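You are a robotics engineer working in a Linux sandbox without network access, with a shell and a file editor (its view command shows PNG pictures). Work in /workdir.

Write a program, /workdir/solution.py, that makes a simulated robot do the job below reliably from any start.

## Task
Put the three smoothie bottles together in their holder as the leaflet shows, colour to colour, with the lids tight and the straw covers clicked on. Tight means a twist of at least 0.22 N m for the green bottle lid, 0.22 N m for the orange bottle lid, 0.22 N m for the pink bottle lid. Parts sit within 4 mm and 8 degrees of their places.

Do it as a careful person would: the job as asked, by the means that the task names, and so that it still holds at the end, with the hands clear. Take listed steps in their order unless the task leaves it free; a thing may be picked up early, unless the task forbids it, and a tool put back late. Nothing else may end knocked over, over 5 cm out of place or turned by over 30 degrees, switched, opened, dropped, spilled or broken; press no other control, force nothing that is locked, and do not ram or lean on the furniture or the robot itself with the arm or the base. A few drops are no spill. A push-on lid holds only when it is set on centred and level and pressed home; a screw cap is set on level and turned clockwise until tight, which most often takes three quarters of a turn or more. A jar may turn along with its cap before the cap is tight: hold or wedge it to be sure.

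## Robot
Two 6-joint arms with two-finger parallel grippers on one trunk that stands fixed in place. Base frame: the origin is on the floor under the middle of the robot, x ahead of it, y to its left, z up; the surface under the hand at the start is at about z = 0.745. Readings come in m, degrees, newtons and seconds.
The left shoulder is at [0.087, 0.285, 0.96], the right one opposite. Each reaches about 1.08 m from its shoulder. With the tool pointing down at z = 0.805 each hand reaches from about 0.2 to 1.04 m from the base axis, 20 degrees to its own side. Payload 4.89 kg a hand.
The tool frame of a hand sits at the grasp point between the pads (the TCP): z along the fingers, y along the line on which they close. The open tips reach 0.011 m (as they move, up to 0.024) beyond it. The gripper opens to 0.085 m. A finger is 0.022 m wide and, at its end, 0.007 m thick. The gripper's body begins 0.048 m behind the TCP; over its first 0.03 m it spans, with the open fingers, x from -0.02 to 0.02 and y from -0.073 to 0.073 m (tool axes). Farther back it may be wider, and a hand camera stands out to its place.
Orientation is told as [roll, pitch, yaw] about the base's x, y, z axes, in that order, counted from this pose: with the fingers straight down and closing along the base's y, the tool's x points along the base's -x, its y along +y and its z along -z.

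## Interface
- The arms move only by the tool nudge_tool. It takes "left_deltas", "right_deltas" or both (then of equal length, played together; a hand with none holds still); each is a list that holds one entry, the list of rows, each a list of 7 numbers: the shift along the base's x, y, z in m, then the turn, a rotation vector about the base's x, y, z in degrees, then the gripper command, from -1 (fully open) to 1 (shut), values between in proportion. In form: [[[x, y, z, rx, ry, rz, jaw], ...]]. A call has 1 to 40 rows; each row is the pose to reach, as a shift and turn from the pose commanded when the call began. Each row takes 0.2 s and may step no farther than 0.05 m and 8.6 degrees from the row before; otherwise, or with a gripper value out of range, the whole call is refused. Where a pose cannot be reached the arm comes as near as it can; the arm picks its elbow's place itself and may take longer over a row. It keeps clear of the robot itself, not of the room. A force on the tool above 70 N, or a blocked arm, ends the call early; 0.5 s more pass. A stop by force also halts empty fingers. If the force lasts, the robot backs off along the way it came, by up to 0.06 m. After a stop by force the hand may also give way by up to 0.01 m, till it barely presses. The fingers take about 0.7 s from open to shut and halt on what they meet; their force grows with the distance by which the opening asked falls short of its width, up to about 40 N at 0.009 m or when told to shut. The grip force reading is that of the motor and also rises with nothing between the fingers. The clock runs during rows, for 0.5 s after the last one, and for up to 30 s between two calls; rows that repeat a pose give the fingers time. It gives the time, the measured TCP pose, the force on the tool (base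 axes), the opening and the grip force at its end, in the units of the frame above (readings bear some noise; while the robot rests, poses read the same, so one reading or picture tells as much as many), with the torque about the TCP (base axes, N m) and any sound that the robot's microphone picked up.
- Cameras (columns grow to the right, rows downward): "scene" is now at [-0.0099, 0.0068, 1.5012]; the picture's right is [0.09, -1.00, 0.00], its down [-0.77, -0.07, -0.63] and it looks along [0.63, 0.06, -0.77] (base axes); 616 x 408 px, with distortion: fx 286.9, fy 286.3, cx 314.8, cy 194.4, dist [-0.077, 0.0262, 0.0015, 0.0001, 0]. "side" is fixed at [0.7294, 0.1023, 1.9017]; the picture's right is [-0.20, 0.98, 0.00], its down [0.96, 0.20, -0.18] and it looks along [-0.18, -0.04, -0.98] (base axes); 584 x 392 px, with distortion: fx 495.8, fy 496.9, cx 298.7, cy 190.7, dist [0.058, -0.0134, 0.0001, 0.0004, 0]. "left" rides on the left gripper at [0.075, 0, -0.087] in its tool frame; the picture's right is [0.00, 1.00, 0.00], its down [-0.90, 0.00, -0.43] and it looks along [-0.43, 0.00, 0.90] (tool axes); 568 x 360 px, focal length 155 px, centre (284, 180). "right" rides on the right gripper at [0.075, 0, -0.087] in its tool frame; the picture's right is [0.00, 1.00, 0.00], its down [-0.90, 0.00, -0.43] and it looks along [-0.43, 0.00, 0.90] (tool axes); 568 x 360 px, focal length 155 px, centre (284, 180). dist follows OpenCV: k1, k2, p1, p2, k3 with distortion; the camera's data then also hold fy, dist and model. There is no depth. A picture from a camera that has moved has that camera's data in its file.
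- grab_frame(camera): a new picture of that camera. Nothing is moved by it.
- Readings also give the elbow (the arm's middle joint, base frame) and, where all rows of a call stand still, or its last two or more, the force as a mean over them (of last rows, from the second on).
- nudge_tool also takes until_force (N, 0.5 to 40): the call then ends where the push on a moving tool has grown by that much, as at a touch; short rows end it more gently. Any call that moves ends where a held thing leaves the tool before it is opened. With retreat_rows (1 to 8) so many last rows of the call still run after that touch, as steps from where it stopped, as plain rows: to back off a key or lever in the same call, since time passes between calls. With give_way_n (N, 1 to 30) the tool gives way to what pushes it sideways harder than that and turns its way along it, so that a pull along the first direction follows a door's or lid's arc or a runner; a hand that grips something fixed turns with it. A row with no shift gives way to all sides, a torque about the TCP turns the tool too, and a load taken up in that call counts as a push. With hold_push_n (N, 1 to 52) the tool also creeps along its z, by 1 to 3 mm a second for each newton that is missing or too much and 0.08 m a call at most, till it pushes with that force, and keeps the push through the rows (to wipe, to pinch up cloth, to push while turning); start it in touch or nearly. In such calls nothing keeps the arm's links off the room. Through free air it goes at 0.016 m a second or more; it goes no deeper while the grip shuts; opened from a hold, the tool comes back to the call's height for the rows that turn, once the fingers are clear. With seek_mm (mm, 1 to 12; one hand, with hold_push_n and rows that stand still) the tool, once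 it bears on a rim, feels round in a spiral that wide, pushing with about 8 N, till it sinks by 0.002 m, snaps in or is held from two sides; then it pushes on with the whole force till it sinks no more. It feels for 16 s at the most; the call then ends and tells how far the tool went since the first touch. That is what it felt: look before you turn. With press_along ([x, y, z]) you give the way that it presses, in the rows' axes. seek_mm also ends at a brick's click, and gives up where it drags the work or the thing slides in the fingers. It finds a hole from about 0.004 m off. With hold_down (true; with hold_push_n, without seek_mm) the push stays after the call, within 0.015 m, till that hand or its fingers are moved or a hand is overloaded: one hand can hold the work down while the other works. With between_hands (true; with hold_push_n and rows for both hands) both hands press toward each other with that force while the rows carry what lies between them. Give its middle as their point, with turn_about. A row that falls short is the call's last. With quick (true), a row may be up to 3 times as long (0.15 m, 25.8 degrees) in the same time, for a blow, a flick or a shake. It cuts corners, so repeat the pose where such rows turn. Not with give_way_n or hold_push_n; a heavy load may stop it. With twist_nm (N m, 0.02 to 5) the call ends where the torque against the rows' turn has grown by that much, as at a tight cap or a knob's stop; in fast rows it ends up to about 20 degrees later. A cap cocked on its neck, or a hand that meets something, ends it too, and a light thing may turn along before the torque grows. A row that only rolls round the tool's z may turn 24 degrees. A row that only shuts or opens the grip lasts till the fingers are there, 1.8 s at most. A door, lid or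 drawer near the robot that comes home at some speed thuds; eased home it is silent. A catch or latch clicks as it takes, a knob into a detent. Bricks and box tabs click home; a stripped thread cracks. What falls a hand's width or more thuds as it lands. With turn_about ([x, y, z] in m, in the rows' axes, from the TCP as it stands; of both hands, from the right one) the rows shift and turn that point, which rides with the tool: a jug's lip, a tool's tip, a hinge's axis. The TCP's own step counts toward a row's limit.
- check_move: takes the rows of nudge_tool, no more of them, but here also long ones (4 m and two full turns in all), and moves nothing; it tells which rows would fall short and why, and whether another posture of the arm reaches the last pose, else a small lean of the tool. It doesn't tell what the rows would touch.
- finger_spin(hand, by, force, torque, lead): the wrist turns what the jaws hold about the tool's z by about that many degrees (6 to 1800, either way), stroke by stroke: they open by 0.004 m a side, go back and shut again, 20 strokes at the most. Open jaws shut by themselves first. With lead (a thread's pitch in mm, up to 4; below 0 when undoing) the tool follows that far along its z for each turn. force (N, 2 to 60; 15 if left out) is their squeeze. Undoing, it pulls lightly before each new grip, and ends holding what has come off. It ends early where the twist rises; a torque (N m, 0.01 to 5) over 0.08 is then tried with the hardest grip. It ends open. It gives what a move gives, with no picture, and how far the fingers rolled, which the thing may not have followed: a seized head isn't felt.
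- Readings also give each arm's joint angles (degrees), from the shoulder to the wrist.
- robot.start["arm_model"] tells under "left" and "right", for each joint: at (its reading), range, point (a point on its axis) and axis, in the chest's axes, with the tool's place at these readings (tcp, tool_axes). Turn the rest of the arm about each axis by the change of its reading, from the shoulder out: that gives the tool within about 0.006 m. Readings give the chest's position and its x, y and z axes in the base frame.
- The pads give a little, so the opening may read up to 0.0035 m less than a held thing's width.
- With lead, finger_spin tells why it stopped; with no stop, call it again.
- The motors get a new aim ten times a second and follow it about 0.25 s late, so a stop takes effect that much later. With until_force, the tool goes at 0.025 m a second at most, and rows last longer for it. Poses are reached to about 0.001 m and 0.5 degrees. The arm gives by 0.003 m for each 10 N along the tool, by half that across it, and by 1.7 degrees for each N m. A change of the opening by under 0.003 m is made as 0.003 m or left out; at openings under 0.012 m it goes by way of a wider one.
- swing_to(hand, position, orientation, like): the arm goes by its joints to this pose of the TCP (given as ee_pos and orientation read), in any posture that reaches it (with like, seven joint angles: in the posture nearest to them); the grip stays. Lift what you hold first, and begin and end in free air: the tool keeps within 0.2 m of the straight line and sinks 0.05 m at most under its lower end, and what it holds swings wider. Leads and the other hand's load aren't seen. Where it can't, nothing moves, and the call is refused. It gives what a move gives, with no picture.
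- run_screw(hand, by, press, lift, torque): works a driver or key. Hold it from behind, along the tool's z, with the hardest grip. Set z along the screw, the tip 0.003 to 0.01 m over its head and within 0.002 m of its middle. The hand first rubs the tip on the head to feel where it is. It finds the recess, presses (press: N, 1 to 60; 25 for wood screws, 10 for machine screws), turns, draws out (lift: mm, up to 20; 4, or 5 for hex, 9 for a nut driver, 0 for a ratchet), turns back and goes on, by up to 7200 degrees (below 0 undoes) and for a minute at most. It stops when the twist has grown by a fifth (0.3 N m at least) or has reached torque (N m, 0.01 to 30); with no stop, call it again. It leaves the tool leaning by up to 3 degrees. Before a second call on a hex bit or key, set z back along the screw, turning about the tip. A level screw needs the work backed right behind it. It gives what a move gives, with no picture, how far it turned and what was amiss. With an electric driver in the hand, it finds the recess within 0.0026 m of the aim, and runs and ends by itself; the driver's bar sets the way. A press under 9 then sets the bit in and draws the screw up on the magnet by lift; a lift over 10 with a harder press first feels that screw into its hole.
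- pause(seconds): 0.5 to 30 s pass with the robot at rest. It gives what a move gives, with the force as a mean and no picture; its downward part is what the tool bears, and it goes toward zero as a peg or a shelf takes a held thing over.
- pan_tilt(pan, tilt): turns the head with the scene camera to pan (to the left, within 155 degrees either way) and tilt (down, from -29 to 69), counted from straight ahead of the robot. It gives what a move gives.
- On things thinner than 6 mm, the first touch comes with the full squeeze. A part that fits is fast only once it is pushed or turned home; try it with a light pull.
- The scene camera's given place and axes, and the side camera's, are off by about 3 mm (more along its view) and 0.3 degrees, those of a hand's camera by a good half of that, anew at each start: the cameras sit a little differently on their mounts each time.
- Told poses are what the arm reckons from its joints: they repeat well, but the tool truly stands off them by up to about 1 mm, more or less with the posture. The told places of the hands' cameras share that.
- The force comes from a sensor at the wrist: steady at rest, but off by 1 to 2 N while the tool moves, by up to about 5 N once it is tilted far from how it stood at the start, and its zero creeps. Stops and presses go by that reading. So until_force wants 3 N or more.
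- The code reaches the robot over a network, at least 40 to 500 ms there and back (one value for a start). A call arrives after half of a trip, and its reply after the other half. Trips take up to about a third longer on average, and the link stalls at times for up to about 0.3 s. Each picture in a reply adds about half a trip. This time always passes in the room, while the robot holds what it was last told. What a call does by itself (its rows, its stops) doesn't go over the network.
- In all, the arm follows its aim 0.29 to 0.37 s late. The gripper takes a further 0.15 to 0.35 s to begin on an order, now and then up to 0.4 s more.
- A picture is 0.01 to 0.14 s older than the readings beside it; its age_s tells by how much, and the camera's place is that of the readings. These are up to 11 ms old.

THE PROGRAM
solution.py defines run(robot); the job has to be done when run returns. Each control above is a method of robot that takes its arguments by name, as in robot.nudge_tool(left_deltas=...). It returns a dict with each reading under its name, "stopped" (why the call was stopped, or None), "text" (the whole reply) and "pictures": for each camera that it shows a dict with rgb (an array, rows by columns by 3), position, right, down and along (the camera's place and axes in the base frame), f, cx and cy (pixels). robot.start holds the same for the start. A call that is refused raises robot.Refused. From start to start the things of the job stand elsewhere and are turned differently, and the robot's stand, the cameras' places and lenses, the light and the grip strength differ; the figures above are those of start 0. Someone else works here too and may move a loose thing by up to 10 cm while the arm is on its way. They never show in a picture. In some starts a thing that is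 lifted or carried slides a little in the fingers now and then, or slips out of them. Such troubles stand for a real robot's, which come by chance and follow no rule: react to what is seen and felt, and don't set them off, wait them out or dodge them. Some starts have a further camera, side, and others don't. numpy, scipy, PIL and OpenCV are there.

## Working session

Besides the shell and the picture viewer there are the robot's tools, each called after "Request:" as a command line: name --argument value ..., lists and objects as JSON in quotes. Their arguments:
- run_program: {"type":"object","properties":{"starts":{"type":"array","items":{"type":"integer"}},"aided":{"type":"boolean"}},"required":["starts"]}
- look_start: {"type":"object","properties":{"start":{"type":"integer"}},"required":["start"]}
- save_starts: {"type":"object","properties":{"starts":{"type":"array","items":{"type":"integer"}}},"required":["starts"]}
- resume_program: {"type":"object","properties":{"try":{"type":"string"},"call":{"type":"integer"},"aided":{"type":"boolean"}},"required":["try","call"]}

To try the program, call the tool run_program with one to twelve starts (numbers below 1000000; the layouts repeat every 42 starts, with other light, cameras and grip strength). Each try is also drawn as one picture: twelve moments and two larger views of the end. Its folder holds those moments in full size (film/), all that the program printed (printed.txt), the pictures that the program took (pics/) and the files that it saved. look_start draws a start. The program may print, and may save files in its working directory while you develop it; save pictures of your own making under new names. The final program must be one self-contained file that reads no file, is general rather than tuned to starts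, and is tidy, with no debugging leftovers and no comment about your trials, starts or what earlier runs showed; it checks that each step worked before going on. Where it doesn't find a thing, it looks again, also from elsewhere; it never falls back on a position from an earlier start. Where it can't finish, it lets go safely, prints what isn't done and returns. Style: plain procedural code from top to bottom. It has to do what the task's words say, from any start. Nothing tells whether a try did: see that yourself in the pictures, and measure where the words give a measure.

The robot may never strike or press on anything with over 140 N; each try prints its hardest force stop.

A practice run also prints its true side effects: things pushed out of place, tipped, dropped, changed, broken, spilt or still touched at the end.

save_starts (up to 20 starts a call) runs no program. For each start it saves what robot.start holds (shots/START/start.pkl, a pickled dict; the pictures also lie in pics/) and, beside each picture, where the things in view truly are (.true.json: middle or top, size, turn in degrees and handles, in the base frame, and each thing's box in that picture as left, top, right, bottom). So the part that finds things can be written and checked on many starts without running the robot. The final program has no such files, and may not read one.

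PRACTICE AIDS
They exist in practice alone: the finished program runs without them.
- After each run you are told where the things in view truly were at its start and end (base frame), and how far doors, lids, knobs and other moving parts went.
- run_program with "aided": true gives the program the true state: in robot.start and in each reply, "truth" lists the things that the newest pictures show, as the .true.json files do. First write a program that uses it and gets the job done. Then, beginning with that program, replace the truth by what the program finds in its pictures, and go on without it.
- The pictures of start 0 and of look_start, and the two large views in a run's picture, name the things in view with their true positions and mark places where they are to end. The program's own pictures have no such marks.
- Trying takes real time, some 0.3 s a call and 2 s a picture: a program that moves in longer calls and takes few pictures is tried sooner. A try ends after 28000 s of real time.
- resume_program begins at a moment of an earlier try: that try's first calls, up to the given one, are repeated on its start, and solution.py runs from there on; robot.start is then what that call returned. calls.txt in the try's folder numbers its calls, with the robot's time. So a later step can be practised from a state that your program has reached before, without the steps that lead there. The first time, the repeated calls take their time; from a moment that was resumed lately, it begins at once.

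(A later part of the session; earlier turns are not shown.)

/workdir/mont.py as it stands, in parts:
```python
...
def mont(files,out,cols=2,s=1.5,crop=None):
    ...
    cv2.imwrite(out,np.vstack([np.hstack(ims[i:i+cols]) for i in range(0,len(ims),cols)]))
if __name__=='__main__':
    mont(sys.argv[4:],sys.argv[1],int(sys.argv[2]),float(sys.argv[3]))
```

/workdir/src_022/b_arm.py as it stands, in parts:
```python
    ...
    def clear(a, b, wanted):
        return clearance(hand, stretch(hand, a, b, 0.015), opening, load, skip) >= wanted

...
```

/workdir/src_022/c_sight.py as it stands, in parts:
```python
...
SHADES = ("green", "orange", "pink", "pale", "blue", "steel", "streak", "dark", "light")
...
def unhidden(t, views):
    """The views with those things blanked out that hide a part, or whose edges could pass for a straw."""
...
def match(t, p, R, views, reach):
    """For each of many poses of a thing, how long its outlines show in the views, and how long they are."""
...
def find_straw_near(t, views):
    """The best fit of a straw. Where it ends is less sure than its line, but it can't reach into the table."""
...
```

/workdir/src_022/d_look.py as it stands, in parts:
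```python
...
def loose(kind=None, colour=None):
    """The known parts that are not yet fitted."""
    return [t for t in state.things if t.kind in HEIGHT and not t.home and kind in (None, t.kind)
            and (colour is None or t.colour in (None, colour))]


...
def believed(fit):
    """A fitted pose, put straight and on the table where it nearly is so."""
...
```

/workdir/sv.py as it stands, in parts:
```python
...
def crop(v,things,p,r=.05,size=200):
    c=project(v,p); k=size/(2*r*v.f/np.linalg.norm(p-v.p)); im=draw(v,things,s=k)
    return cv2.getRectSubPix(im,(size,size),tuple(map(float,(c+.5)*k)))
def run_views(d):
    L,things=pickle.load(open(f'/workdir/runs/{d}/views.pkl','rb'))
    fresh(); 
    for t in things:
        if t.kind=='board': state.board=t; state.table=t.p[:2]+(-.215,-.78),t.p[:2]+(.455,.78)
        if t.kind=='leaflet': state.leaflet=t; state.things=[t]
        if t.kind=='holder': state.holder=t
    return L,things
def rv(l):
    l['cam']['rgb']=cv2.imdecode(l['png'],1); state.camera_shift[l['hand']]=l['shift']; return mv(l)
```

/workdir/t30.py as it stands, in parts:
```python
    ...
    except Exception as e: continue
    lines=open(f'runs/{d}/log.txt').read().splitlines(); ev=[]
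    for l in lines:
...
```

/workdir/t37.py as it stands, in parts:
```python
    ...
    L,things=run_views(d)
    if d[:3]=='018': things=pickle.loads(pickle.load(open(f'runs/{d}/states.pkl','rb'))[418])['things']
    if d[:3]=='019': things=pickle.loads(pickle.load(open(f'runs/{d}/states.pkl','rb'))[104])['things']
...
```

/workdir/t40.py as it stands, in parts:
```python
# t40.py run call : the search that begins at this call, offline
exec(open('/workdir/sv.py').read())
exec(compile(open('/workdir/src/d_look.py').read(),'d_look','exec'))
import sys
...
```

Request:
run_program --starts '[112,113,114,115,116,117,118,119,120,121,122,123]' --aided true

```text
start 112: the program ran to its end; ended at 2353 s after 1125 calls; force stops 0; side effects: none; picture: runs/023_start112/film.png
truly, at the start (base frame, m): green smoothie bottle middle [0.655, 0.145, 0.819], turned 145.0 degrees; strainer insert middle [0.518, 0.421, 0.76], turned -154.0 degrees; steel straw middle [0.706, 0.075, 0.841], turned -90.0 degrees; orange smoothie bottle middle [0.572, 0.264, 0.819], turned -52.0 degrees; strainer insert middle [0.603, 0.392, 0.772], turned 63.0 degrees; steel straw middle [0.706, 0.02, 0.841], turned -90.0 degrees; pink smoothie bottle middle [0.738, 0.283, 0.819], turned 152.0 degrees; strainer insert middle [0.703, 0.377, 0.772], turned -82.0 degrees; steel straw middle [0.706, -0.035, 0.841], turned -90.0 degrees; green bottle lid middle [0.599, -0.354, 0.775], turned -118.0 degrees; green straw cover middle [0.692, -0.342, 0.771], turned 125.0 degrees; orange bottle lid middle [0.428, -0.144, 0.77], turned 0.0 degrees; orange straw cover middle [0.713, -0.091, 0.771], turned 145.0 degrees; pink bottle lid middle [0.449, -0.04, 0.775], turned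 107.0 degrees; pink straw cover middle [0.732, -0.16, 0.771], turned -15.0 degrees; bottle holder middle [0.561, 0.02, 0.784], turned -90.0 degrees
truly, at the end (base frame, m): green smoothie bottle middle [0.564, 0.109, 0.824], turned -95.0 degrees; strainer insert middle [0.564, 0.024, 0.879], turned -31.0 degrees; steel straw middle [0.564, 0.108, 0.85], turned 29.0 degrees; orange smoothie bottle middle [0.563, 0.023, 0.824], turned -4.0 degrees; strainer insert middle [0.564, 0.108, 0.879], turned -173.0 degrees; steel straw middle [0.563, 0.025, 0.85], turned 159.0 degrees; pink smoothie bottle middle [0.562, -0.062, 0.824], turned 85.0 degrees; strainer insert middle [0.563, -0.062, 0.879], turned 78.0 degrees; steel straw middle [0.621, -0.002, 0.761], turned 5.0 degrees; green bottle lid middle [0.564, 0.109, 0.893], turned -75.0 degrees; green straw cover middle [0.564, 0.109, 0.921], turned 145.0 degrees; orange bottle lid middle [0.563, 0.023, 0.893], turned -115.0 degrees; orange straw cover middle [0.563, 0.023, 0.921], turned -91.0 degrees; pink bottle lid middle [0.562, -0.062, 0.893], turned -171.0 degrees; pink straw cover middle [0.733, -0.16, 0.771], turned -15.0 degrees
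Setback at 333 s: the left arm was stopped on its way.
Setback at 540 s: the right arm was stopped on its way.
Setback at 1214 s: the right arm was stopped on its way.
Setback at 1335 s: the fingers did not get the straw.
Setback at 1362 s: the straw has moved.
Setback at 1378 s: the straw is not where it was.
Setback at 1433 s: the seat for the straw is not to be seen.
Setback at 1496 s: the seat for the straw is not to be seen.
Setback at 1652 s: the fingers did not get the straw.
Setback at 1736 s: the fingers did not get the straw.
Setback at 1830 s: there is no room to take the straw.
Setback at 1873 s: the fingers did not get the straw.
Setback at 1965 s: the straw is not where it was.
Setback at 1983 s: the straw is not where it was.
Setback at 2113 s: the right arm was stopped on its way.
Setback at 2202 s: the right arm was stopped on its way.
Not done: the straw at the pink pocket.
Not done: the cover at the pink pocket.
fitted 13 setbacks 16  cpu 178

start 113: the program ran to its end; ended at 2280 s after 1129 calls; force stops 0; side effects: go cover green on the floor; picture: runs/023_start113/film.png
truly, at the start (base frame, m): green smoothie bottle middle [0.588, 0.136, 0.819], turned -66.0 degrees; strainer insert middle [0.277, 0.286, 0.76], turned -44.0 degrees; steel straw middle [0.556, 0.075, 0.841], turned -90.0 degrees; orange smoothie bottle middle [0.476, 0.467, 0.772], turned 158.0 degrees; strainer insert middle [0.522, 0.431, 0.76], turned -81.0 degrees; steel straw middle [0.556, 0.02, 0.841], turned -90.0 degrees; pink smoothie bottle middle [0.558, 0.31, 0.819], turned 165.0 degrees; strainer insert middle [0.46, 0.256, 0.772], turned 8.0 degrees; steel straw middle [0.556, -0.035, 0.841], turned -90.0 degrees; green bottle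 lid middle [0.575, -0.377, 0.77], turned -148.0 degrees; green straw cover middle [0.372, -0.287, 0.77], turned 146.0 degrees; orange bottle lid middle [0.297, -0.193, 0.775], turned -83.0 degrees; orange straw cover middle [0.543, -0.093, 0.771], turned -42.0 degrees; pink bottle lid middle [0.465, -0.189, 0.775], turned 77.0 degrees; pink straw cover middle [0.614, -0.224, 0.77], turned -106.0 degrees; cork board middle [0.456, 0.02, 0.773], turned -90.0 degrees
truly, at the end (base frame, m): green smoothie bottle middle [0.417, 0.107, 0.824], turned -98.0 degrees; strainer insert middle [0.411, -0.062, 0.879], turned 90.0 degrees; steel straw middle [0.416, 0.108, 0.85], turned 25.0 degrees; orange smoothie bottle middle [0.414, 0.022, 0.824], turned 174.0 degrees; strainer insert middle [0.418, 0.107, 0.879], turned 33.0 degrees; steel straw middle [0.414, 0.023, 0.85], turned 149.0 degrees; pink smoothie bottle middle [0.411, -0.062, 0.824], turned 174.0 degrees; strainer insert middle [0.414, 0.021, 0.879], turned -55.0 degrees; steel straw middle [0.411, -0.063, 0.85], turned 147.0 degrees; green bottle lid middle [0.417, 0.107, 0.893], turned 48.0 degrees; green straw cover middle [0.143, -0.248, 0.014], turned -76.0 degrees; orange bottle lid middle [0.414, 0.022, 0.893], turned -18.0 degrees; orange straw cover middle [0.414, 0.022, 0.921], turned 151.0 degrees; pink bottle lid middle [0.411, -0.062, 0.893], turned 141.0 degrees; pink straw cover middle [0.411, -0.062, 0.921], turned 42.0 degrees; green towel middle [0.708, -0.515, 0.761], its own corners [[0.752, -0.607, 0.746], [0.678, -0.619, 0.752], [0.614, -0.582, 0.747], [0.75, -0.43, 0.746]], 22% lying open
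Setback at 126 s: the bottle has slid in the fingers.
Setback at 176 s: the left arm was stopped on its way.
Setback at 396 s: the left arm was stopped on its way.
Setback at 608 s: the left arm was stopped on its way.
Setback at 829 s: the left arm was stopped on its way.
Setback at 1237 s: the right arm was stopped on its way.
Setback at 1511 s: the left arm was stopped on its way.
Setback at 1702 s: the right arm was stopped on its way.
Setback at 1752 s: a cover is not to be found.
Setback at 1802 s: a cover is not to be found.
Setback at 2037 s: a cover is not to be found.
Setback at 2091 s: a cover is not to be found.
Setback at 2162 s: the cover is not where it was.
Setback at 2181 s: the cover has moved.
Setback at 2214 s: the fingers did not get the cover.
Setback at 2242 s: the fingers did not get the cover.
Setback at 2275 s: the fingers did not get the cover.
Not done: the cover at the green pocket.
fitted 14 setbacks 17  cpu 154

start 114: the program ran to its end; ended at 1916 s after 973 calls; force stops 0; side effects: none; picture: runs/023_start114/film.png
truly, at the start (base frame, m): green smoothie bottle middle [0.715, 0.199, 0.819], turned -140.0 degrees; strainer insert middle [0.5, 0.294, 0.772], turned -3.0 degrees; steel straw middle [0.706, 0.125, 0.841], turned -90.0 degrees; orange smoothie bottle middle [0.587, 0.406, 0.819], turned -174.0 degrees; strainer insert middle [0.455, 0.375, 0.772], turned 125.0 degrees; steel straw middle [0.706, 0.07, 0.841], turned -90.0 degrees; pink smoothie bottle middle [0.658, 0.436, 0.819], turned 2.0 degrees; strainer insert middle [0.712, 0.308, 0.772], turned 24.0 degrees; steel straw middle [0.706, 0.015, 0.841], turned -90.0 degrees; green bottle lid middle [0.645, -0.255, 0.775], turned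 -5.0 degrees; green straw cover middle [0.53, -0.342, 0.759], turned -156.0 degrees; orange bottle lid middle [0.428, -0.15, 0.77], turned 66.0 degrees; orange straw cover middle [0.695, -0.044, 0.771], turned 99.0 degrees; pink bottle lid middle [0.452, 0.101, 0.775], turned -86.0 degrees; pink straw cover middle [0.678, -0.15, 0.771], turned 144.0 degrees; bottle holder middle [0.561, 0.07, 0.784], turned -90.0 degrees
truly, at the end (base frame, m): green smoothie bottle middle [0.565, 0.155, 0.824], turned -6.0 degrees; strainer insert middle [0.566, 0.156, 0.879], turned 13.0 degrees; steel straw middle [0.566, 0.156, 0.85], turned 147.0 degrees; orange smoothie bottle middle [0.563, 0.07, 0.824], turned 85.0 degrees; strainer insert middle [0.561, -0.015, 0.879], turned -125.0 degrees; steel straw middle [0.563, 0.071, 0.85], turned 29.0 degrees; pink smoothie bottle middle [0.561, -0.015, 0.824], turned -6.0 degrees; strainer insert middle [0.564, 0.071, 0.879], turned 138.0 degrees; steel straw middle [0.611, 0.057, 0.761], turned -179.0 degrees; green bottle lid middle [0.565, 0.155, 0.893], turned 29.0 degrees; green straw cover middle [0.565, 0.155, 0.921], turned -114.0 degrees; orange bottle lid middle [0.563, 0.07, 0.893], turned -57.0 degrees; orange straw cover middle [0.563, 0.07, 0.921], turned -61.0 degrees; pink bottle lid middle [0.561, -0.015, 0.893], turned 174.0 degrees; pink straw cover middle [0.678, -0.15, 0.771], turned 144.0 degrees
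Setback at 168 s: the left arm was stopped on its way.
Setback at 334 s: the left arm was stopped on its way.
Setback at 992 s: the left arm was stopped on its way.
Setback at 1096 s: the fingers did not get the straw.
Setback at 1186 s: the fingers did not get the straw.
Setback at 1187 s: the left arm has no free way.
Setback at 1284 s: there is no room to take the straw.
Setback at 1333 s: there is no room to take the straw.
Setback at 1383 s: there is no room to take the straw.
Setback at 1420 s: the fingers did not get the straw.
Setback at 1499 s: the fingers did not get the straw.
Setback at 1697 s: the right arm was stopped on its way.
Setback at 1857 s: the cover has slid in the fingers.
Not done: the straw at the pink pocket.
Not done: the cover at the pink pocket.
fitted 13 setbacks 13  cpu 177

start 115: the program ran to its end; ended at 2094 s after 1106 calls; force stops 0; side effects: none; picture: runs/023_start115/film.png
truly, at the start (base frame, m): green smoothie bottle middle [0.756, 0.075, 0.819], turned -85.0 degrees; strainer insert middle [0.515, 0.202, 0.772], turned 172.0 degrees; steel straw middle [0.756, -0.025, 0.841], turned -90.0 degrees; orange smoothie bottle middle [0.71, 0.33, 0.807], turned -166.0 degrees; strainer insert middle [0.723, 0.236, 0.772], turned -28.0 degrees; steel straw middle [0.756, -0.08, 0.841], turned -90.0 degrees; pink smoothie bottle middle [0.548, 0.385, 0.772], turned -178.0 degrees; strainer insert middle [0.628, 0.276, 0.772], turned 3.0 degrees; steel straw middle [0.756, -0.135, 0.841], turned -90.0 degrees; green bottle lid middle [0.574, -0.489, 0.763], turned 6.0 degrees; green straw cover middle [0.661, -0.458, 0.77], turned 175.0 degrees; orange bottle lid middle [0.475, -0.319, 0.77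], turned -68.0 degrees; orange straw cover middle [0.719, -0.083, 0.771], turned -172.0 degrees; pink bottle lid middle [0.502, -0.076, 0.775], turned -158.0 degrees; pink straw cover middle [0.841, -0.354, 0.758], turned 151.0 degrees; bottle holder middle [0.611, -0.08, 0.784], turned -90.0 degrees
truly, at the end (base frame, m): green smoothie bottle middle [0.615, 0.005, 0.824], turned -5.0 degrees; strainer insert middle [0.615, 0.004, 0.879], turned -70.0 degrees; steel straw middle [0.615, 0.004, 0.85], turned 149.0 degrees; orange smoothie bottle middle [0.613, -0.081, 0.824], turned 178.0 degrees; strainer insert middle [0.614, -0.081, 0.879], turned -31.0 degrees; steel straw middle [0.706, -0.082, 0.761], turned 162.0 degrees; pink smoothie bottle middle [0.613, -0.165, 0.824], turned 86.0 degrees; strainer insert middle [0.613, -0.165, 0.879], turned 120.0 degrees; steel straw middle [0.613, -0.079, 0.85], turned 150.0 degrees; green bottle lid middle [0.615, 0.005, 0.893], turned 50.0 degrees; green straw cover middle [0.615, 0.005, 0.921], turned 165.0 degrees; orange bottle lid middle [0.613, -0.081, 0.893], turned -156.0 degrees; orange straw cover middle [0.613, -0.081, 0.921], turned -150.0 degrees; pink bottle lid middle [0.613, -0.165, 0.893], turned -91.0 degrees; pink straw cover middle [0.841, -0.354, 0.758], turned 151.0 degrees
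Setback at 106 s: the bottle has slipped.
Setback at 358 s: the strainer has slid in the fingers.
Setback at 403 s: the left arm was stopped on its way.
Setback at 517 s: the right arm was stopped on its way.
Setback at 996 s: the right arm was stopped on its way.
Setback at 1083 s: there is no room to take the straw.
Setback at 1172 s: there is no room to take the straw.
Setback at 1216 s: there is no room to take the straw.
Setback at 1273 s: the fingers did not get the straw.
Setback at 1355 s: there is no room to take the straw.
Setback at 1399 s: there is no room to take the straw.
Setback at 1442 s: there is no room to take the straw.
Setback at 1488 s: there is no room to take the straw.
Setback at 1533 s: there is no room to take the straw.
Setback at 1578 s: there is no room to take the straw.
Setback at 1622 s: there is no room to take the straw.
Setback at 1813 s: the right arm was stopped on its way.
Setback at 1927 s: the right arm was stopped on its way.
Not done: the straw at the pink pocket.
Not done: the cover at the pink pocket.
fitted 13 setbacks 18  cpu 141

start 116: the program ran to its end; ended at 1644 s after 871 calls; force stops 2, the hardest at 95 N; side effects: go insert2 on the floor; picture: runs/023_start116/film.png
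truly, at the start (base frame, m): green smoothie bottle middle [0.672, 0.142, 0.819], turned 124.0 degrees; strainer insert middle [0.562, 0.399, 0.772], turned -174.0 degrees; steel straw middle [0.656, 0.075, 0.841], turned -90.0 degrees; orange smoothie bottle middle [0.704, 0.355, 0.819], turned 180.0 degrees; strainer insert middle [0.375, 0.307, 0.76], turned 173.0 degrees; steel straw middle [0.656, 0.02, 0.841], turned -90.0 degrees; pink smoothie bottle middle [0.608, 0.311, 0.819], turned -61.0 degrees; strainer insert middle [0.412, 0.376, 0.772], turned 40.0 degrees; steel straw middle [0.656, -0.035, 0.841], turned -90.0 degrees; green bottle lid middle [0.568, -0.284, 0.775], turned -98.0 degrees; green straw cover middle [0.523, -0.387, 0.758], turned 169.0 degrees; orange bottle lid middle [0.377, -0.173, 0.77], turned 33.0 degrees; orange straw cover middle [0.685, -0.085, 0.77], turned -46.0 degrees; pink bottle lid middle [0.577, -0.198, 0.775], turned 134.0 degrees; pink straw cover middle [0.713, -0.266, 0.77], turned -47.0 degrees; bottle holder middle [0.511, 0.02, 0.784], turned -90.0 degrees
truly, at the end (base frame, m): green smoothie bottle middle [0.484, 0.036, 0.824], turned -100.0 degrees; strainer insert middle [0.474, -0.048, 0.879], turned -52.0 degrees; steel straw middle [0.485, 0.036, 0.85], turned 33.0 degrees; orange smoothie bottle middle [0.474, -0.048, 0.824], turned 174.0 degrees; strainer insert middle [-0.31, 0.282, 0.02], turned -157.0 degrees; steel straw middle [0.598, 0.271, 0.761], turned -78.0 degrees; pink smoothie bottle middle [0.464, -0.132, 0.824], turned -97.0 degrees; strainer insert middle [0.484, 0.036, 0.879], turned -98.0 degrees; steel straw middle [0.614, -0.118, 0.841], turned -111.0 degrees; green bottle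 lid middle [0.484, 0.036, 0.893], turned -70.0 degrees; green straw cover middle [0.484, 0.036, 0.921], turned -121.0 degrees; orange bottle lid middle [0.567, -0.034, 0.777], turned 55.0 degrees; orange straw cover middle [0.63, -0.167, 0.771], turned 128.0 degrees; pink bottle lid middle [0.516, -0.272, 0.775], turned 129.0 degrees; pink straw cover middle [1.069, -0.424, 0.759], turned 155.0 degrees
Setback at 240 s: the left arm was stopped on its way.
Setback at 411 s: a strainer is not to be found.
Setback at 462 s: a strainer is not to be found.
Setback at 511 s: a strainer is not to be found.
Setback at 565 s: a strainer is not to be found.
Setback at 616 s: a strainer is not to be found.
Setback at 700 s: there is no room to take the strainer.
Setback at 723 s: there is no room to take the strainer.
Setback at 749 s: the fingers did not get the strainer.
Setback at 788 s: a strainer is not to be found.
Setback at 871 s: the fingers did not get the strainer.
Setback at 1034 s: the right arm was stopped on its way.
Setback at 1077 s: a lid is not to be found.
Setback at 1210 s: the left arm was stopped on its way.
Setback at 1308 s: the fingers did not get the straw.
Setback at 1322 s: the lid is not where it was.
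Setback at 1384 s: the right arm was stopped on its way.
Setback at 1426 s: the right arm was stopped on its way.
Setback at 1475 s: the right arm fell short of a pose.
Setback at 1479 s: the right arm fell short of a pose.
Setback at 1495 s: the straw is not where it was.
Not done: the strainer at the pink pocket.
Not done: the lid at the orange pocket.
Not done: the lid at the pink pocket.
Not done: the straw at the orange pocket.
Not done: the straw at the pink pocket.
Not done: the cover at the orange pocket.
Not done: the cover at the pink pocket.
fitted 8 setbacks 21  cpu 252

start 117: the program ran to its end; ended at 2051 s after 1071 calls; force stops 0; side effects: none; picture: runs/023_start117/film.png
truly, at the start (base frame, m): green smoothie bottle middle [0.653, -0.046, 0.819], turned -88.0 degrees; strainer insert middle [0.587, 0.345, 0.772], turned 66.0 degrees; steel straw middle [0.706, 0.025, 0.841], turned -90.0 degrees; orange smoothie bottle middle [0.681, 0.218, 0.819], turned 122.0 degrees; strainer insert middle [0.415, 0.282, 0.764], turned 75.0 degrees; steel straw middle [0.706, -0.03, 0.841], turned -90.0 degrees; pink smoothie bottle middle [0.663, 0.419, 0.772], turned -160.0 degrees; strainer insert middle [0.509, 0.301, 0.772], turned 5.0 degrees; steel straw middle [0.706, -0.085, 0.841], turned -90.0 degrees; green bottle lid middle [0.491, -0.431, 0.769], turned -172.0 degrees; green straw cover middle [0.483, -0.306, 0.771], turned 94.0 degrees; orange bottle lid middle [0.424, -0.098, 0.769], turned -62.0 degrees; orange straw cover middle [0.672, -0.172, 0.771], turned 73.0 degrees; pink bottle lid middle [0.649, -0.264, 0.775], turned 80.0 degrees; pink straw cover middle [0.757, -0.209, 0.77], turned -105.0 degrees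; bottle holder middle [0.561, -0.03, 0.784], turned -90.0 degrees
truly, at the end (base frame, m): green smoothie bottle middle [0.565, 0.054, 0.824], turned 85.0 degrees; strainer insert middle [0.564, -0.031, 0.879], turned -161.0 degrees; steel straw middle [0.565, 0.054, 0.85], turned 149.0 degrees; orange smoothie bottle middle [0.564, -0.031, 0.824], turned -6.0 degrees; strainer insert middle [0.563, -0.116, 0.879], turned 104.0 degrees; steel straw middle [0.564, -0.031, 0.85], turned 148.0 degrees; pink smoothie bottle middle [0.562, -0.116, 0.824], turned -5.0 degrees; strainer insert middle [0.565, 0.054, 0.879], turned 114.0 degrees; steel straw middle [0.565, -0.115, 0.85], turned 149.0 degrees; green bottle lid middle [0.565, 0.054, 0.893], turned -161.0 degrees; green straw cover middle [0.565, 0.054, 0.921], turned -90.0 degrees; orange bottle lid middle [0.564, -0.031, 0.893], turned -120.0 degrees; orange straw cover middle [0.564, -0.031, 0.921], turned -130.0 degrees; pink bottle lid middle [0.562, -0.116, 0.893], turned 141.0 degrees; pink straw cover middle [0.562, -0.116, 0.921], turned 23.0 degrees
Setback at 172 s: the bottle has slid in the fingers.
Setback at 216 s: the bottle has slipped.
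Setback at 256 s: the bottle has slipped.
Setback at 511 s: the strainer has moved.
Setback at 524 s: the strainer is not where it was.
Setback at 606 s: a strainer is not to be found.
Setback at 664 s: a strainer is not to be found.
Setback at 925 s: the right arm was stopped on its way.
Setback at 1426 s: the right arm was stopped on its way.
Setback at 1501 s: the right arm was stopped on its way.
Setback at 1580 s: the right arm was stopped on its way.
Setback at 1914 s: the right arm was stopped on its way.
fitted 15 setbacks 12  cpu 160

start 118: the program ran to its end; ended at 1615 s after 836 calls; force stops 0; side effects: none; picture: runs/023_start118/film.png
truly, at the start (base frame, m): green smoothie bottle middle [0.595, 0.201, 0.819], turned -168.0 degrees; strainer insert middle [0.616, 0.32, 0.772], turned 141.0 degrees; steel straw middle [0.606, 0.125, 0.841], turned -90.0 degrees; orange smoothie bottle middle [0.663, 0.448, 0.819], turned 28.0 degrees; strainer insert middle [0.539, 0.364, 0.772], turned -148.0 degrees; steel straw middle [0.606, 0.07, 0.841], turned -90.0 degrees; pink smoothie bottle middle [0.401, 0.441, 0.819], turned -97.0 degrees; strainer insert middle [0.354, 0.324, 0.772], turned 158.0 degrees; steel straw middle [0.606, 0.015, 0.841], turned -90.0 degrees; green bottle lid middle [0.532, -0.258, 0.775], turned -65.0 degrees; green straw cover middle [0.453, -0.25, 0.771], turned -62.0 degrees; orange bottle lid middle [0.35, -0.112, 0.775], turned -107.0 degrees; orange straw cover middle [0.533, 0.085, 0.771], turned 95.0 degrees; pink bottle lid middle [0.511, -0.165, 0.775], turned -90.0 degrees; pink straw cover middle [0.618, -0.127, 0.771], turned -171.0 degrees; bottle holder middle [0.461, 0.07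, 0.784], turned -90.0 degrees
truly, at the end (base frame, m): green smoothie bottle middle [0.467, 0.153, 0.824], turned -95.0 degrees; strainer insert middle [0.465, 0.068, 0.879], turned -97.0 degrees; steel straw middle [0.468, 0.153, 0.85], turned 30.0 degrees; orange smoothie bottle middle [0.466, 0.068, 0.824], turned 85.0 degrees; strainer insert middle [0.465, -0.017, 0.879], turned -28.0 degrees; steel straw middle [0.466, 0.069, 0.85], turned 28.0 degrees; pink smoothie bottle middle [0.464, -0.017, 0.824], turned 175.0 degrees; strainer insert middle [0.468, 0.153, 0.879], turned -80.0 degrees; steel straw middle [0.557, 0.054, 0.761], turned -13.0 degrees; green bottle lid middle [0.467, 0.153, 0.893], turned -26.0 degrees; green straw cover middle [0.467, 0.153, 0.921], turned 172.0 degrees; orange bottle lid middle [0.466, 0.068, 0.893], turned 160.0 degrees; orange straw cover middle [0.466, 0.068, 0.921], turned 157.0 degrees; pink bottle lid middle [0.464, -0.017, 0.893], turned -25.0 degrees; pink straw cover middle [0.618, -0.127, 0.771], turned -171.0 degrees
Setback at 206 s: the left arm was stopped on its way.
Setback at 287 s: the left arm was stopped on its way.
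Setback at 554 s: the right arm was stopped on its way.
Setback at 886 s: the left arm was stopped on its way.
Setback at 978 s: there is no room to take the straw.
Setback at 1022 s: there is no room to take the straw.
Setback at 1066 s: there is no room to take the straw.
Setback at 1110 s: there is no room to take the straw.
Setback at 1155 s: there is no room to take the straw.
Setback at 1199 s: there is no room to take the straw.
Setback at 1244 s: there is no room to take the straw.
Setback at 1288 s: there is no room to take the straw.
Setback at 1332 s: there is no room to take the straw.
Setback at 1402 s: the right arm was stopped on its way.
Not done: the straw at the pink pocket.
Not done: the cover at the pink pocket.
fitted 13 setbacks 14  cpu 122

start 119: the program ran to its end; ended at 1740 s after 914 calls; force stops 0; side effects: none; picture: runs/023_start119/film.png
truly, at the start (base frame, m): green smoothie bottle middle [0.606, 0.225, 0.819], turned -85.0 degrees; strainer insert middle [0.328, 0.362, 0.765], turned -143.0 degrees; steel straw middle [0.606, 0.125, 0.841], turned -90.0 degrees; orange smoothie bottle middle [0.57, 0.542, 0.772], turned 3.0 degrees; strainer insert middle [0.49, 0.312, 0.772], turned -64.0 degrees; steel straw middle [0.606, 0.07, 0.841], turned -90.0 degrees; pink smoothie bottle middle [0.747, 0.377, 0.772], turned -94.0 degrees; strainer insert middle [0.404, 0.424, 0.772], turned 33.0 degrees; steel straw middle [0.606, 0.015, 0.841], turned -90.0 degrees; green bottle lid middle [0.443, -0.343, 0.763], turned 162.0 degrees; green straw cover middle [0.616, -0.273, 0.77], turned 3.0 degrees; orange bottle lid middle [0.327, 0.153, 0.77], turned -37.0 degrees; orange straw cover middle [0.383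, 0.067, 0.77], turned -69.0 degrees; pink bottle lid middle [0.691, -0.266, 0.769], turned 70.0 degrees; pink straw cover middle [0.641, -0.126, 0.77], turned -35.0 degrees; bottle holder middle [0.461, 0.07, 0.784], turned -90.0 degrees
truly, at the end (base frame, m): green smoothie bottle middle [0.465, 0.158, 0.824], turned 85.0 degrees; strainer insert middle [0.461, 0.074, 0.879], turned -25.0 degrees; steel straw middle [0.464, 0.158, 0.85], turned 149.0 degrees; orange smoothie bottle middle [0.462, 0.073, 0.824], turned 84.0 degrees; strainer insert middle [0.465, 0.158, 0.879], turned 61.0 degrees; steel straw middle [0.462, 0.072, 0.85], turned 28.0 degrees; pink smoothie bottle middle [0.459, -0.011, 0.824], turned -7.0 degrees; strainer insert middle [0.458, -0.012, 0.879], turned 151.0 degrees; steel straw middle [0.459, -0.011, 0.85], turned 27.0 degrees; green bottle lid middle [0.465, 0.158, 0.893], turned 111.0 degrees; green straw cover middle [0.465, 0.158, 0.921], turned 154.0 degrees; orange bottle lid middle [0.462, 0.073, 0.893], turned -175.0 degrees; orange straw cover middle [0.462, 0.073, 0.921], turned -20.0 degrees; pink bottle lid middle [0.459, -0.011, 0.893], turned 110.0 degrees; pink straw cover middle [0.459, -0.011, 0.921], turned 151.0 degrees
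Setback at 206 s: the left arm was stopped on its way.
Setback at 512 s: the left arm was stopped on its way.
Setback at 682 s: the right arm was stopped on its way.
Setback at 756 s: the lid has moved.
Setback at 773 s: the lid is not where it was.
Setback at 1482 s: the right arm was stopped on its way.
fitted 15 setbacks 6  cpu 117

start 120: the program ran to its end; ended at 1540 s after 757 calls; force stops 0; side effects: none; picture: runs/023_start120/film.png
truly, at the start (base frame, m): green smoothie bottle middle [0.678, 0.177, 0.819], turned -80.0 degrees; strainer insert middle [0.759, 0.41, 0.772], turned -138.0 degrees; steel straw middle [0.706, 0.125, 0.841], turned -90.0 degrees; orange smoothie bottle middle [0.551, 0.354, 0.819], turned 174.0 degrees; strainer insert middle [0.47, 0.37, 0.772], turned 36.0 degrees; steel straw middle [0.706, 0.07, 0.841], turned -90.0 degrees; pink smoothie bottle middle [0.6, 0.486, 0.807], turned 21.0 degrees; strainer insert middle [0.496, 0.446, 0.772], turned 165.0 degrees; steel straw middle [0.706, 0.015, 0.841], turned -90.0 degrees; green bottle lid middle [0.657, -0.339, 0.763], turned -136.0 degrees; green straw cover middle [0.571, -0.358, 0.759], turned -47.0 degrees; orange bottle lid middle [0.529, -0.14, 0.775], turned -52.0 degrees; orange straw cover middle [0.478, 0.085, 0.771], turned 41.0 degrees; pink bottle lid middle [0.45, -0.17, 0.775], turned -98.0 degrees; pink straw cover middle [0.748, -0.089, 0.771], turned 121.0 degrees; bottle holder middle [0.561, 0.07, 0.784], turned -90.0 degrees
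truly, at the end (base frame, m): green smoothie bottle middle [0.563, 0.158, 0.824], turned 176.0 degrees; strainer insert middle [0.561, -0.013, 0.879], turned -22.0 degrees; steel straw middle [0.564, 0.158, 0.85], turned 148.0 degrees; orange smoothie bottle middle [0.562, 0.073, 0.824], turned 174.0 degrees; strainer insert middle [0.564, 0.158, 0.879], turned 158.0 degrees; steel straw middle [0.563, 0.072, 0.85], turned 28.0 degrees; pink smoothie bottle middle [0.561, -0.012, 0.824], turned -5.0 degrees; strainer insert middle [0.562, 0.073, 0.879], turned 33.0 degrees; steel straw middle [0.561, -0.013, 0.85], turned 28.0 degrees; green bottle lid middle [0.563, 0.158, 0.893], turned -8.0 degrees; green straw cover middle [0.563, 0.158, 0.921], turned 95.0 degrees; orange bottle lid middle [0.562, 0.073, 0.893], turned 41.0 degrees; orange straw cover middle [0.562, 0.073, 0.921], turned -149.0 degrees; pink bottle lid middle [0.561, -0.012, 0.893], turned -25.0 degrees; pink straw cover middle [0.561, -0.012, 0.921], turned 149.0 degrees
Setback at 298 s: the strainer has moved.
Setback at 312 s: the strainer is not where it was.
Setback at 352 s: the left arm was stopped on its way.
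Setback at 587 s: the right arm was stopped on its way.
Setback at 1162 s: the right arm was stopped on its way.
fitted 15 setbacks 5  cpu 108

start 121: the program ran to its end; ended at 2297 s after 1091 calls; force stops 0; side effects: none; picture: runs/023_start121/film.png
truly, at the start (base frame, m): green smoothie bottle middle [0.703, 0.096, 0.819], turned 4.0 degrees; strainer insert middle [0.547, 0.367, 0.765], turned 125.0 degrees; steel straw middle [0.706, 0.025, 0.841], turned -90.0 degrees; orange smoothie bottle middle [0.737, 0.319, 0.819], turned 141.0 degrees; strainer insert middle [0.475, 0.383, 0.764], turned 179.0 degrees; steel straw middle [0.706, -0.03, 0.841], turned -90.0 degrees; pink smoothie bottle middle [0.618, 0.346, 0.819], turned 81.0 degrees; strainer insert middle [0.507, 0.202, 0.772], turned -141.0 degrees; steel straw middle [0.706, -0.085, 0.841], turned -90.0 degrees; green bottle lid middle [0.75, -0.377, 0.775], turned -173.0 degrees; green straw cover middle [0.704, -0.299, 0.77], turned 52.0 degrees; orange bottle lid middle [0.447, -0.253, 0.775], turned -23.0 degrees; orange straw cover middle [0.652, -0.013, 0.77], turned -147.0 degrees; pink bottle lid middle [0.607, -0.234, 0.775], turned 98.0 degrees; pink straw cover middle [0.751, -0.23, 0.77], turned 136.0 degrees; bottle holder middle [0.561, -0.03, 0.784], turned -90.0 degrees
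truly, at the end (base frame, m): green smoothie bottle middle [0.565, 0.056, 0.824], turned 84.0 degrees; strainer insert middle [0.56, -0.114, 0.879], turned -23.0 degrees; steel straw middle [0.67, -0.031, 0.761], turned 2.0 degrees; orange smoothie bottle middle [0.563, -0.029, 0.824], turned -6.0 degrees; strainer insert middle [0.562, -0.029, 0.879], turned -55.0 degrees; steel straw middle [0.565, 0.056, 0.85], turned 148.0 degrees; pink smoothie bottle middle [0.56, -0.114, 0.824], turned 84.0 degrees; strainer insert middle [0.565, 0.056, 0.879], turned 94.0 degrees; steel straw middle [0.563, -0.029, 0.85], turned 149.0 degrees; green bottle lid middle [0.565, 0.056, 0.893], turned -179.0 degrees; green straw cover middle [0.565, 0.056, 0.921], turned -60.0 degrees; orange bottle lid middle [0.563, -0.029, 0.893], turned 22.0 degrees; orange straw cover middle [0.563, -0.029, 0.921], turned -151.0 degrees; pink bottle lid middle [0.56, -0.114, 0.893], turned 166.0 degrees; pink straw cover middle [0.753, -0.226, 0.77], turned 67.0 degrees
Setback at 178 s: the left arm was stopped on its way.
Setback at 363 s: the left arm was stopped on its way.
Setback at 507 s: the left arm was stopped on its way.
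Setback at 830 s: the right arm was stopped on its way.
Setback at 970 s: the left arm was stopped on its way.
Setback at 1356 s: the left arm was stopped on its way.
Setback at 1510 s: the fingers did not get the straw.
Setback at 1641 s: the straw has moved.
Setback at 1656 s: the straw is not where it was.
Setback at 1696 s: the fingers did not get the straw.
Setback at 1782 s: the fingers did not get the straw.
Setback at 1874 s: the fingers did not get the straw.
Setback at 1954 s: the straw has moved.
Setback at 1972 s: the straw has moved.
Setback at 2000 s: the fingers did not get the straw.
Not done: the straw at the pink pocket.
Not done: the cover at the pink pocket.
fitted 13 setbacks 15  cpu 198

start 122: the program ran to its end; ended at 2415 s after 1302 calls; force stops 0; side effects: none; picture: runs/023_start122/film.png
truly, at the start (base frame, m): green smoothie bottle middle [0.545, 0.169, 0.819], turned -3.0 degrees; strainer insert middle [0.615, 0.471, 0.76], turned 134.0 degrees; steel straw middle [0.606, 0.125, 0.841], turned -90.0 degrees; orange smoothie bottle middle [0.375, 0.343, 0.819], turned -81.0 degrees; strainer insert middle [0.661, 0.396, 0.772], turned 3.0 degrees; steel straw middle [0.606, 0.07, 0.841], turned -90.0 degrees; pink smoothie bottle middle [0.519, 0.293, 0.819], turned -142.0 degrees; strainer insert middle [0.489, 0.399, 0.772], turned 121.0 degrees; steel straw middle [0.606, 0.015, 0.841], turned -90.0 degrees; green bottle lid middle [0.481, -0.185, 0.775], turned 127.0 degrees; green straw cover middle [0.376, -0.287, 0.771], turned 99.0 degrees; orange bottle lid middle [0.326, 0.011, 0.77], turned 159.0 degrees; orange straw cover middle [0.66, 0.043, 0.77], turned 95.0 degrees; pink bottle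 lid middle [0.324, -0.096, 0.769], turned -83.0 degrees; pink straw cover middle [0.704, -0.21, 0.759], turned -19.0 degrees; bottle holder middle [0.461, 0.07, 0.784], turned -90.0 degrees
truly, at the end (base frame, m): green smoothie bottle middle [0.517, 0.161, 0.832], turned -1.0 degrees; strainer insert middle [0.459, -0.012, 0.879], turned -104.0 degrees; steel straw middle [0.459, -0.014, 0.85], turned -161.0 degrees; orange smoothie bottle middle [0.462, 0.072, 0.824], turned -95.0 degrees; strainer insert middle [0.462, 0.072, 0.879], turned 113.0 degrees; steel straw middle [0.554, 0.161, 0.805], turned 27.0 degrees; pink smoothie bottle middle [0.459, -0.013, 0.824], turned -91.0 degrees; strainer insert middle [0.562, 0.16, 0.801], turned -176.0 degrees; steel straw middle [0.462, 0.072, 0.85], turned 119.0 degrees; green bottle lid middle [0.573, 0.161, 0.792], turned 104.0 degrees; green straw cover middle [0.624, 0.25, 0.779], turned -13.0 degrees; orange bottle lid middle [0.462, 0.072, 0.893], turned 136.0 degrees; orange straw cover middle [0.462, 0.072, 0.921], turned 53.0 degrees; pink bottle lid middle [0.459, -0.013, 0.893], turned 29.0 degrees; pink straw cover middle [0.459, -0.013, 0.921], turned -94.0 degrees
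Setback at 129 s: the left arm was stopped on its way.
Setback at 432 s: the right arm was stopped on its way.
Setback at 612 s: the left arm was stopped on its way.
Setback at 1083 s: the left arm was stopped on its way.
Setback at 1256 s: the straw is not where it was.
Setback at 1280 s: the straw is not where it was.
Setback at 1299 s: the straw is not where it was.
Setback at 1317 s: the straw is not where it was.
Setback at 1441 s: the straw does not go in.
Setback at 1546 s: the right arm was stopped on its way.
Setback at 1679 s: the cover does not sit in its place.
Setback at 1723 s: the cover has slid in the fingers.
Setback at 2045 s: the seat for the cover is not to be seen.
Setback at 2104 s: the seat for the cover is not to be seen.
Setback at 2163 s: the seat for the cover is not to be seen.
Setback at 2222 s: the seat for the cover is not to be seen.
Setback at 2282 s: the seat for the cover is not to be seen.
Setback at 2340 s: the seat for the cover is not to be seen.
Setback at 2400 s: the seat for the cover is not to be seen.
Not done: the cover at the green pocket.
fitted 14 setbacks 19  cpu 146

start 123: the program ran to its end; ended at 1711 s after 861 calls; force stops 0; side effects: go bottle orange on the floor; picture: runs/023_start123/film.png
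truly, at the start (base frame, m): green smoothie bottle middle [0.699, 0.083, 0.819], turned 114.0 degrees; strainer insert middle [0.804, 0.454, 0.772], turned -41.0 degrees; steel straw middle [0.756, 0.175, 0.841], turned -90.0 degrees; orange smoothie bottle middle [0.511, 0.405, 0.819], turned -170.0 degrees; strainer insert middle [0.849, 0.37, 0.765], turned -109.0 degrees; steel straw middle [0.756, 0.12, 0.841], turned -90.0 degrees; pink smoothie bottle middle [0.603, 0.437, 0.819], turned -56.0 degrees; strainer insert middle [0.633, 0.52, 0.76], turned 85.0 degrees; steel straw middle [0.756, 0.065, 0.841], turned -90.0 degrees; green bottle lid middle [0.631, -0.273, 0.771], turned 105.0 degrees; green straw cover middle [0.647, -0.201, 0.77], turned 72.0 degrees; orange bottle lid middle [0.57, -0.101, 0.775], turned 164.0 degrees; orange straw cover middle [0.802, 0.184, 0.77], turned -119.0 degrees; pink bottle lid middle [0.667, -0.081, 0.775], turned 93.0 degrees; pink straw cover middle [0.739, -0.075, 0.77], turned -88.0 degrees; bottle holder middle [0.611, 0.12, 0.784], turned -90.0 degrees
truly, at the end (base frame, m): green smoothie bottle middle [0.613, 0.207, 0.824], turned 85.0 degrees; strainer insert middle [0.61, 0.037, 0.879], turned -167.0 degrees; steel straw middle [0.613, 0.208, 0.85], turned 149.0 degrees; orange smoothie bottle middle [0.631, 0.667, 0.027], turned -136.0 degrees; strainer insert middle [0.613, 0.208, 0.879], turned -74.0 degrees; steel straw middle [0.61, 0.037, 0.85], turned 29.0 degrees; pink smoothie bottle middle [0.611, 0.037, 0.824], turned -5.0 degrees; strainer insert middle [0.633, 0.52, 0.76], turned 85.0 degrees; steel straw middle [0.678, 0.114, 0.761], turned 3.0 degrees; green bottle lid middle [0.613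, 0.207, 0.893], turned 79.0 degrees; green straw cover middle [0.613, 0.207, 0.921], turned 160.0 degrees; orange bottle lid middle [0.57, -0.101, 0.775], turned 164.0 degrees; orange straw cover middle [0.801, 0.18, 0.77], turned -100.0 degrees; pink bottle lid middle [0.611, 0.037, 0.893], turned 139.0 degrees; pink straw cover middle [0.611, 0.037, 0.921], turned 146.0 degrees
Setback at 160 s: the left arm was stopped on its way.
Setback at 199 s: a bottle is not to be found.
Setback at 251 s: a bottle is not to be found.
Setback at 288 s: the left arm was stopped on its way.
Setback at 467 s: a bottle is not to be found.
Setback at 516 s: a bottle is not to be found.
Setback at 617 s: there is no room to take the bottle.
Setback at 658 s: there is no room to take the bottle.
Setback at 675 s: the bottle is not where it was.
Setback at 695 s: the bottle is not where it was.
Setback at 766 s: the bottle is not where it was.
Setback at 847 s: the left arm was stopped on its way.
Setback at 1018 s: the right arm was stopped on its way.
Setback at 1329 s: the left arm was stopped on its way.
Setback at 1440 s: the fingers did not get the straw.
Setback at 1528 s: the right arm was stopped on its way.
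Not done: the bottle at the orange pocket.
Not done: the strainer at the orange pocket.
Not done: the lid at the orange pocket.
Not done: the straw at the orange pocket.
Not done: the cover at the orange pocket.
fitted 10 setbacks 16  cpu 248
```

```bash
cd /workdir
for s in 112 114 121 123 115 118; do echo == $s; grep -v "holder \|press\|text\|> adv\|at seat\|LOST" runs/023_start$s/log.txt | awk '/RELEASE straw/{p=1} p' | grep straw | cut -c1-110 | head -9; done; grep -h RELEASE runs/023_start{113,116,123}/log.txt
```

```text
== 112
 580 1211.3 RELEASE straw [0.633 0.083 1.017] 0
 582 1214.3 SETBACK advance straw orange the right arm was stopped on its way | None
 609 1265.5 found straw None [ 0.62  -0.006  0.756] 86 0.61 candidates
 617 1291.9 studied straw None left 4 [ 0.6216 -0.0104  0.761 ] 90 0.53 dz 2.0
 626 1316.2 studied straw None right 4 [ 0.6223 -0.0194  0.761 ] 90 0.53 dz 3.4
 629 1327.6 before grasp straw [-0.1  4.9  0. ] 0.42 lean 60 0.024
 632 1333.9 gripped straw 0.0 30.9 [-1.4, -0.4, -0.6]
 633 1335.4 SETBACK advance straw orange the fingers did not get the straw | None
 643 1358.2 studied straw None left 4 [0.7174 0.1823 0.761 ] 90 0.8 dz 1.1
== 114
 523  989.3 RELEASE straw [ 0.633 -0.037  0.902] 0
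 525  992.0 SETBACK advance straw pink the left arm was stopped on its way | None
 550 1033.1 found straw None [0.626 0.035 0.747] 81 0.59 candidates
 559 1063.3 studied straw None left 4 [0.6266 0.0418 0.761 ] 90 0.54 dz 0.9
 568 1085.2 studied straw None right 4 [0.6265 0.0348 0.761 ] 90 0.45 dz 5.7
 570 1088.5 before grasp straw [0.1 1.9 0. ] 0.53 lean 45 0.016
 573 1094.4 gripped straw 0.0 26.5 [-0.6, -2.2, -0.7]
 574 1096.0 SETBACK advance straw pink the fingers did not get the straw | None
 602 1143.7 found straw None [0.624 0.057 0.761] 90 0.5 candidates
== 121
 647 1352.7 RELEASE straw [0.666 0.051 0.905] 1
 649 1355.7 SETBACK advance straw green the left arm was stopped on its way | None
 675 1404.2 found straw None [ 0.67  -0.042  0.761] 90 0.57 candidates
 684 1433.2 studied straw None right 4 [ 0.7068 -0.0302  0.841 ] 0 0.6 dz 0.3
 686 1435.3 before grasp straw [-0.7 -0.   0. ] 0.63 lean 0 0.024
 689 1442.0 gripped straw 0.0075 35.6 [0.4, 0.4, 0.7]
 693 1449.3 aim straw [0.5661 0.0547 0.8925] 0.8 [ 1.2 -1.4  0. ] -0.0
 698 1464.4 lowered straw (0, 0) True 0.3 [-0.1, 0.3, 1.8]
 710 1489.3 studied straw None right 4 [ 0.6709 -0.0447  0.761 ] 90 0.65 dz 1.1
== 123
 669 1326.0 RELEASE straw [0.682 0.018 0.902] 0
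 671 1328.6 SETBACK advance straw pink the left arm was stopped on its way | None
 698 1374.2 found straw None [0.677 0.128 0.773] 82 0.47 candidates
 706 1407.0 studied straw None left 4 [0.6779 0.1143 0.761 ] 90 0.35 dz 1.5
 715 1429.1 studied straw None right 4 [0.6786 0.0968 0.761 ] 90 0.4 dz 3.1
 717 1433.5 before grasp straw [-0.1  0.1  0. ] 0.57 lean 60 0.016
 720 1438.9 gripped straw 0.0 21.2 [2.2, -1.3, -1.7]
 721 1440.2 SETBACK advance straw pink the fingers did not get the straw | None
 731 1459.8 studied straw None left 4 [0.7562 0.1215 0.841 ] 0 0.58 dz -1.4
== 115
 558  993.2 RELEASE straw [ 0.685 -0.062  0.902] 0
 560  995.7 SETBACK advance straw orange the right arm was stopped on its way | None
 586 1037.9 found straw None [ 0.704 -0.072  0.761] 90 0.62 candidates
 594 1061.4 studied straw None right 4 [ 0.7032 -0.0749  0.761 ] 90 0.61 dz 0.5
 603 1083.0 studied straw None left 4 [ 0.6996 -0.0869  0.761 ] 90 0.44 dz -0.4
 603 1083.0 SETBACK advance straw orange there is no room to take the straw | None
 612 1103.8 studied straw None right 4 [ 0.756  -0.1352  0.841 ] 0 0.69 dz 0.2
 614 1105.2 before grasp straw [-0.1  0.2  0. ] 0.55 lean 0 0.024
 617 1111.2 gripped straw 0.0077 39.8 [-0.5, 0.0, -0.3]
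== 118
 489  883.5 RELEASE straw [ 0.536 -0.038  0.968] 0
 491  886.3 SETBACK advance straw pink the left arm was stopped on its way | None
 517  926.1 found straw None [0.559 0.054 0.761] 90 0.52 candidates
 526  954.9 studied straw None left 4 [0.5571 0.0489 0.761 ] 90 0.52 dz 2.1
 535  977.6 studied straw None right 4 [0.5592 0.0555 0.761 ] 90 0.6 dz 3.3
 535  977.6 SETBACK advance straw pink there is no room to take the straw | None
 544 1000.3 studied straw None left 4 [0.557  0.0475 0.761 ] 90 0.47 dz 2.5
 553 1021.9 studied straw None right 4 [0.5581 0.0486 0.761 ] 90 0.6 dz 4.2
 553 1021.9 SETBACK advance straw pink there is no room to take the straw | None
  70  172.5 RELEASE bottle [0.411 0.105 0.902] 0
 186  392.9 RELEASE strainer [0.482 0.125 0.902] 0
 601 1232.7 RELEASE lid [0.411 0.022 0.946] 0
 738 1508.1 RELEASE straw [0.418 0.106 1.029] 0
 837 1698.2 RELEASE cover [ 0.376 -0.284  0.804] 0
 123  237.0 RELEASE strainer [0.4   0.281 0.935] 0
 556 1031.2 RELEASE lid [0.565 0.039 0.95 ] 0
  71  156.4 RELEASE bottle [0.511 0.406 0.895] 0
 407  844.1 RELEASE strainer [0.774 0.347 0.8  ] 59
 504 1015.0 RELEASE lid [ 0.635 -0.305  0.79 ] 6
 669 1326.0 RELEASE straw [0.682 0.018 0.902] 0
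 765 1524.7 RELEASE cover [ 0.637 -0.199  0.805] 0
```

```bash
cd /workdir; cat > t42.py <<'E'
# t42.py run:call ... : straw study views (the 4 ending at call) with the fit; prints error against truth
exec(open('/workdir/sv.py').read())
exec(compile(open('/workdir/src/d_look.py').read(),'d_look','exec'))
import sys,re
from mont import mont
def note(*a): pass
ims=[]
def cases(d):
    for l in open(f'runs/{d}/log.txt'):
        m=re.match(r' *(\d+) .*studied straw None \w+ (\d) \[(.*)\] (\d+)',l)
        if m and int(m[4])>35: yield int(m[1]),int(m[2]),np.array(m[3].split(),float)
def load(d,call,n,p,cache={}):
    if d not in cache: cache.clear(); cache[d]=run_views(d)[0],pickle.load(open(f'runs/{d}/states.pkl','rb'))
    L,SS=cache[d]; S=pickle.loads(SS[max(c for c in SS if c<call)]); vars(state).update(S)
    LL=[l for l in L if l['call']<=call][-n:]; V=[rv(l) for l in LL]
    t=min(loose('straw'),key=lambda t:np.linalg.norm(t.p-p))
    T=[x for l in LL for x in l['truth'] or () if 'steel' in x['name']]
    c=min((np.array(x['centre']) for x in T),key=lambda c:np.linalg.norm(c-p)) if T else p*np.nan
    return t,V,c
if __name__=='__main__':
  for a in sys.argv[1:]:
    d,call=a.split(':'); call,n,p=[c for c in cases(d) if c[0]==int(call)][0]
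    t,V,c=load(d,call,n,p); U=[*unhidden(t,V)]; f=believed(find_straw_near(t,U)); print(a,((f.p-c)@f.R*1000).round(1),round(f.share,2))
    for v,u in zip(V,U):
        im=crop(v,[f],f.p,.13,330); ims.append(im)
    for v,u in zip(V,U):
        k=SHADES.index('steel'); g=u.shades[k*v.size[0]:(k+1)*v.size[0]]; rgb=np.dstack([np.nan_to_num(g)*255]*3).astype(np.uint8); rgb[np.isnan(g)]=(60,0,0)
        ims.append(crop(Record(**{**vars(v),'rgb':rgb}),[],f.p,.13,330))
  mont(ims,'v/a.png',4,1)
E
python t42.py 023_start112:626 023_start123:715
```

```text
023_start112:626 [  0.    0.3 -18.8] 0.55
023_start123:715 [-11.6   1.7   2. ] 0.4
```

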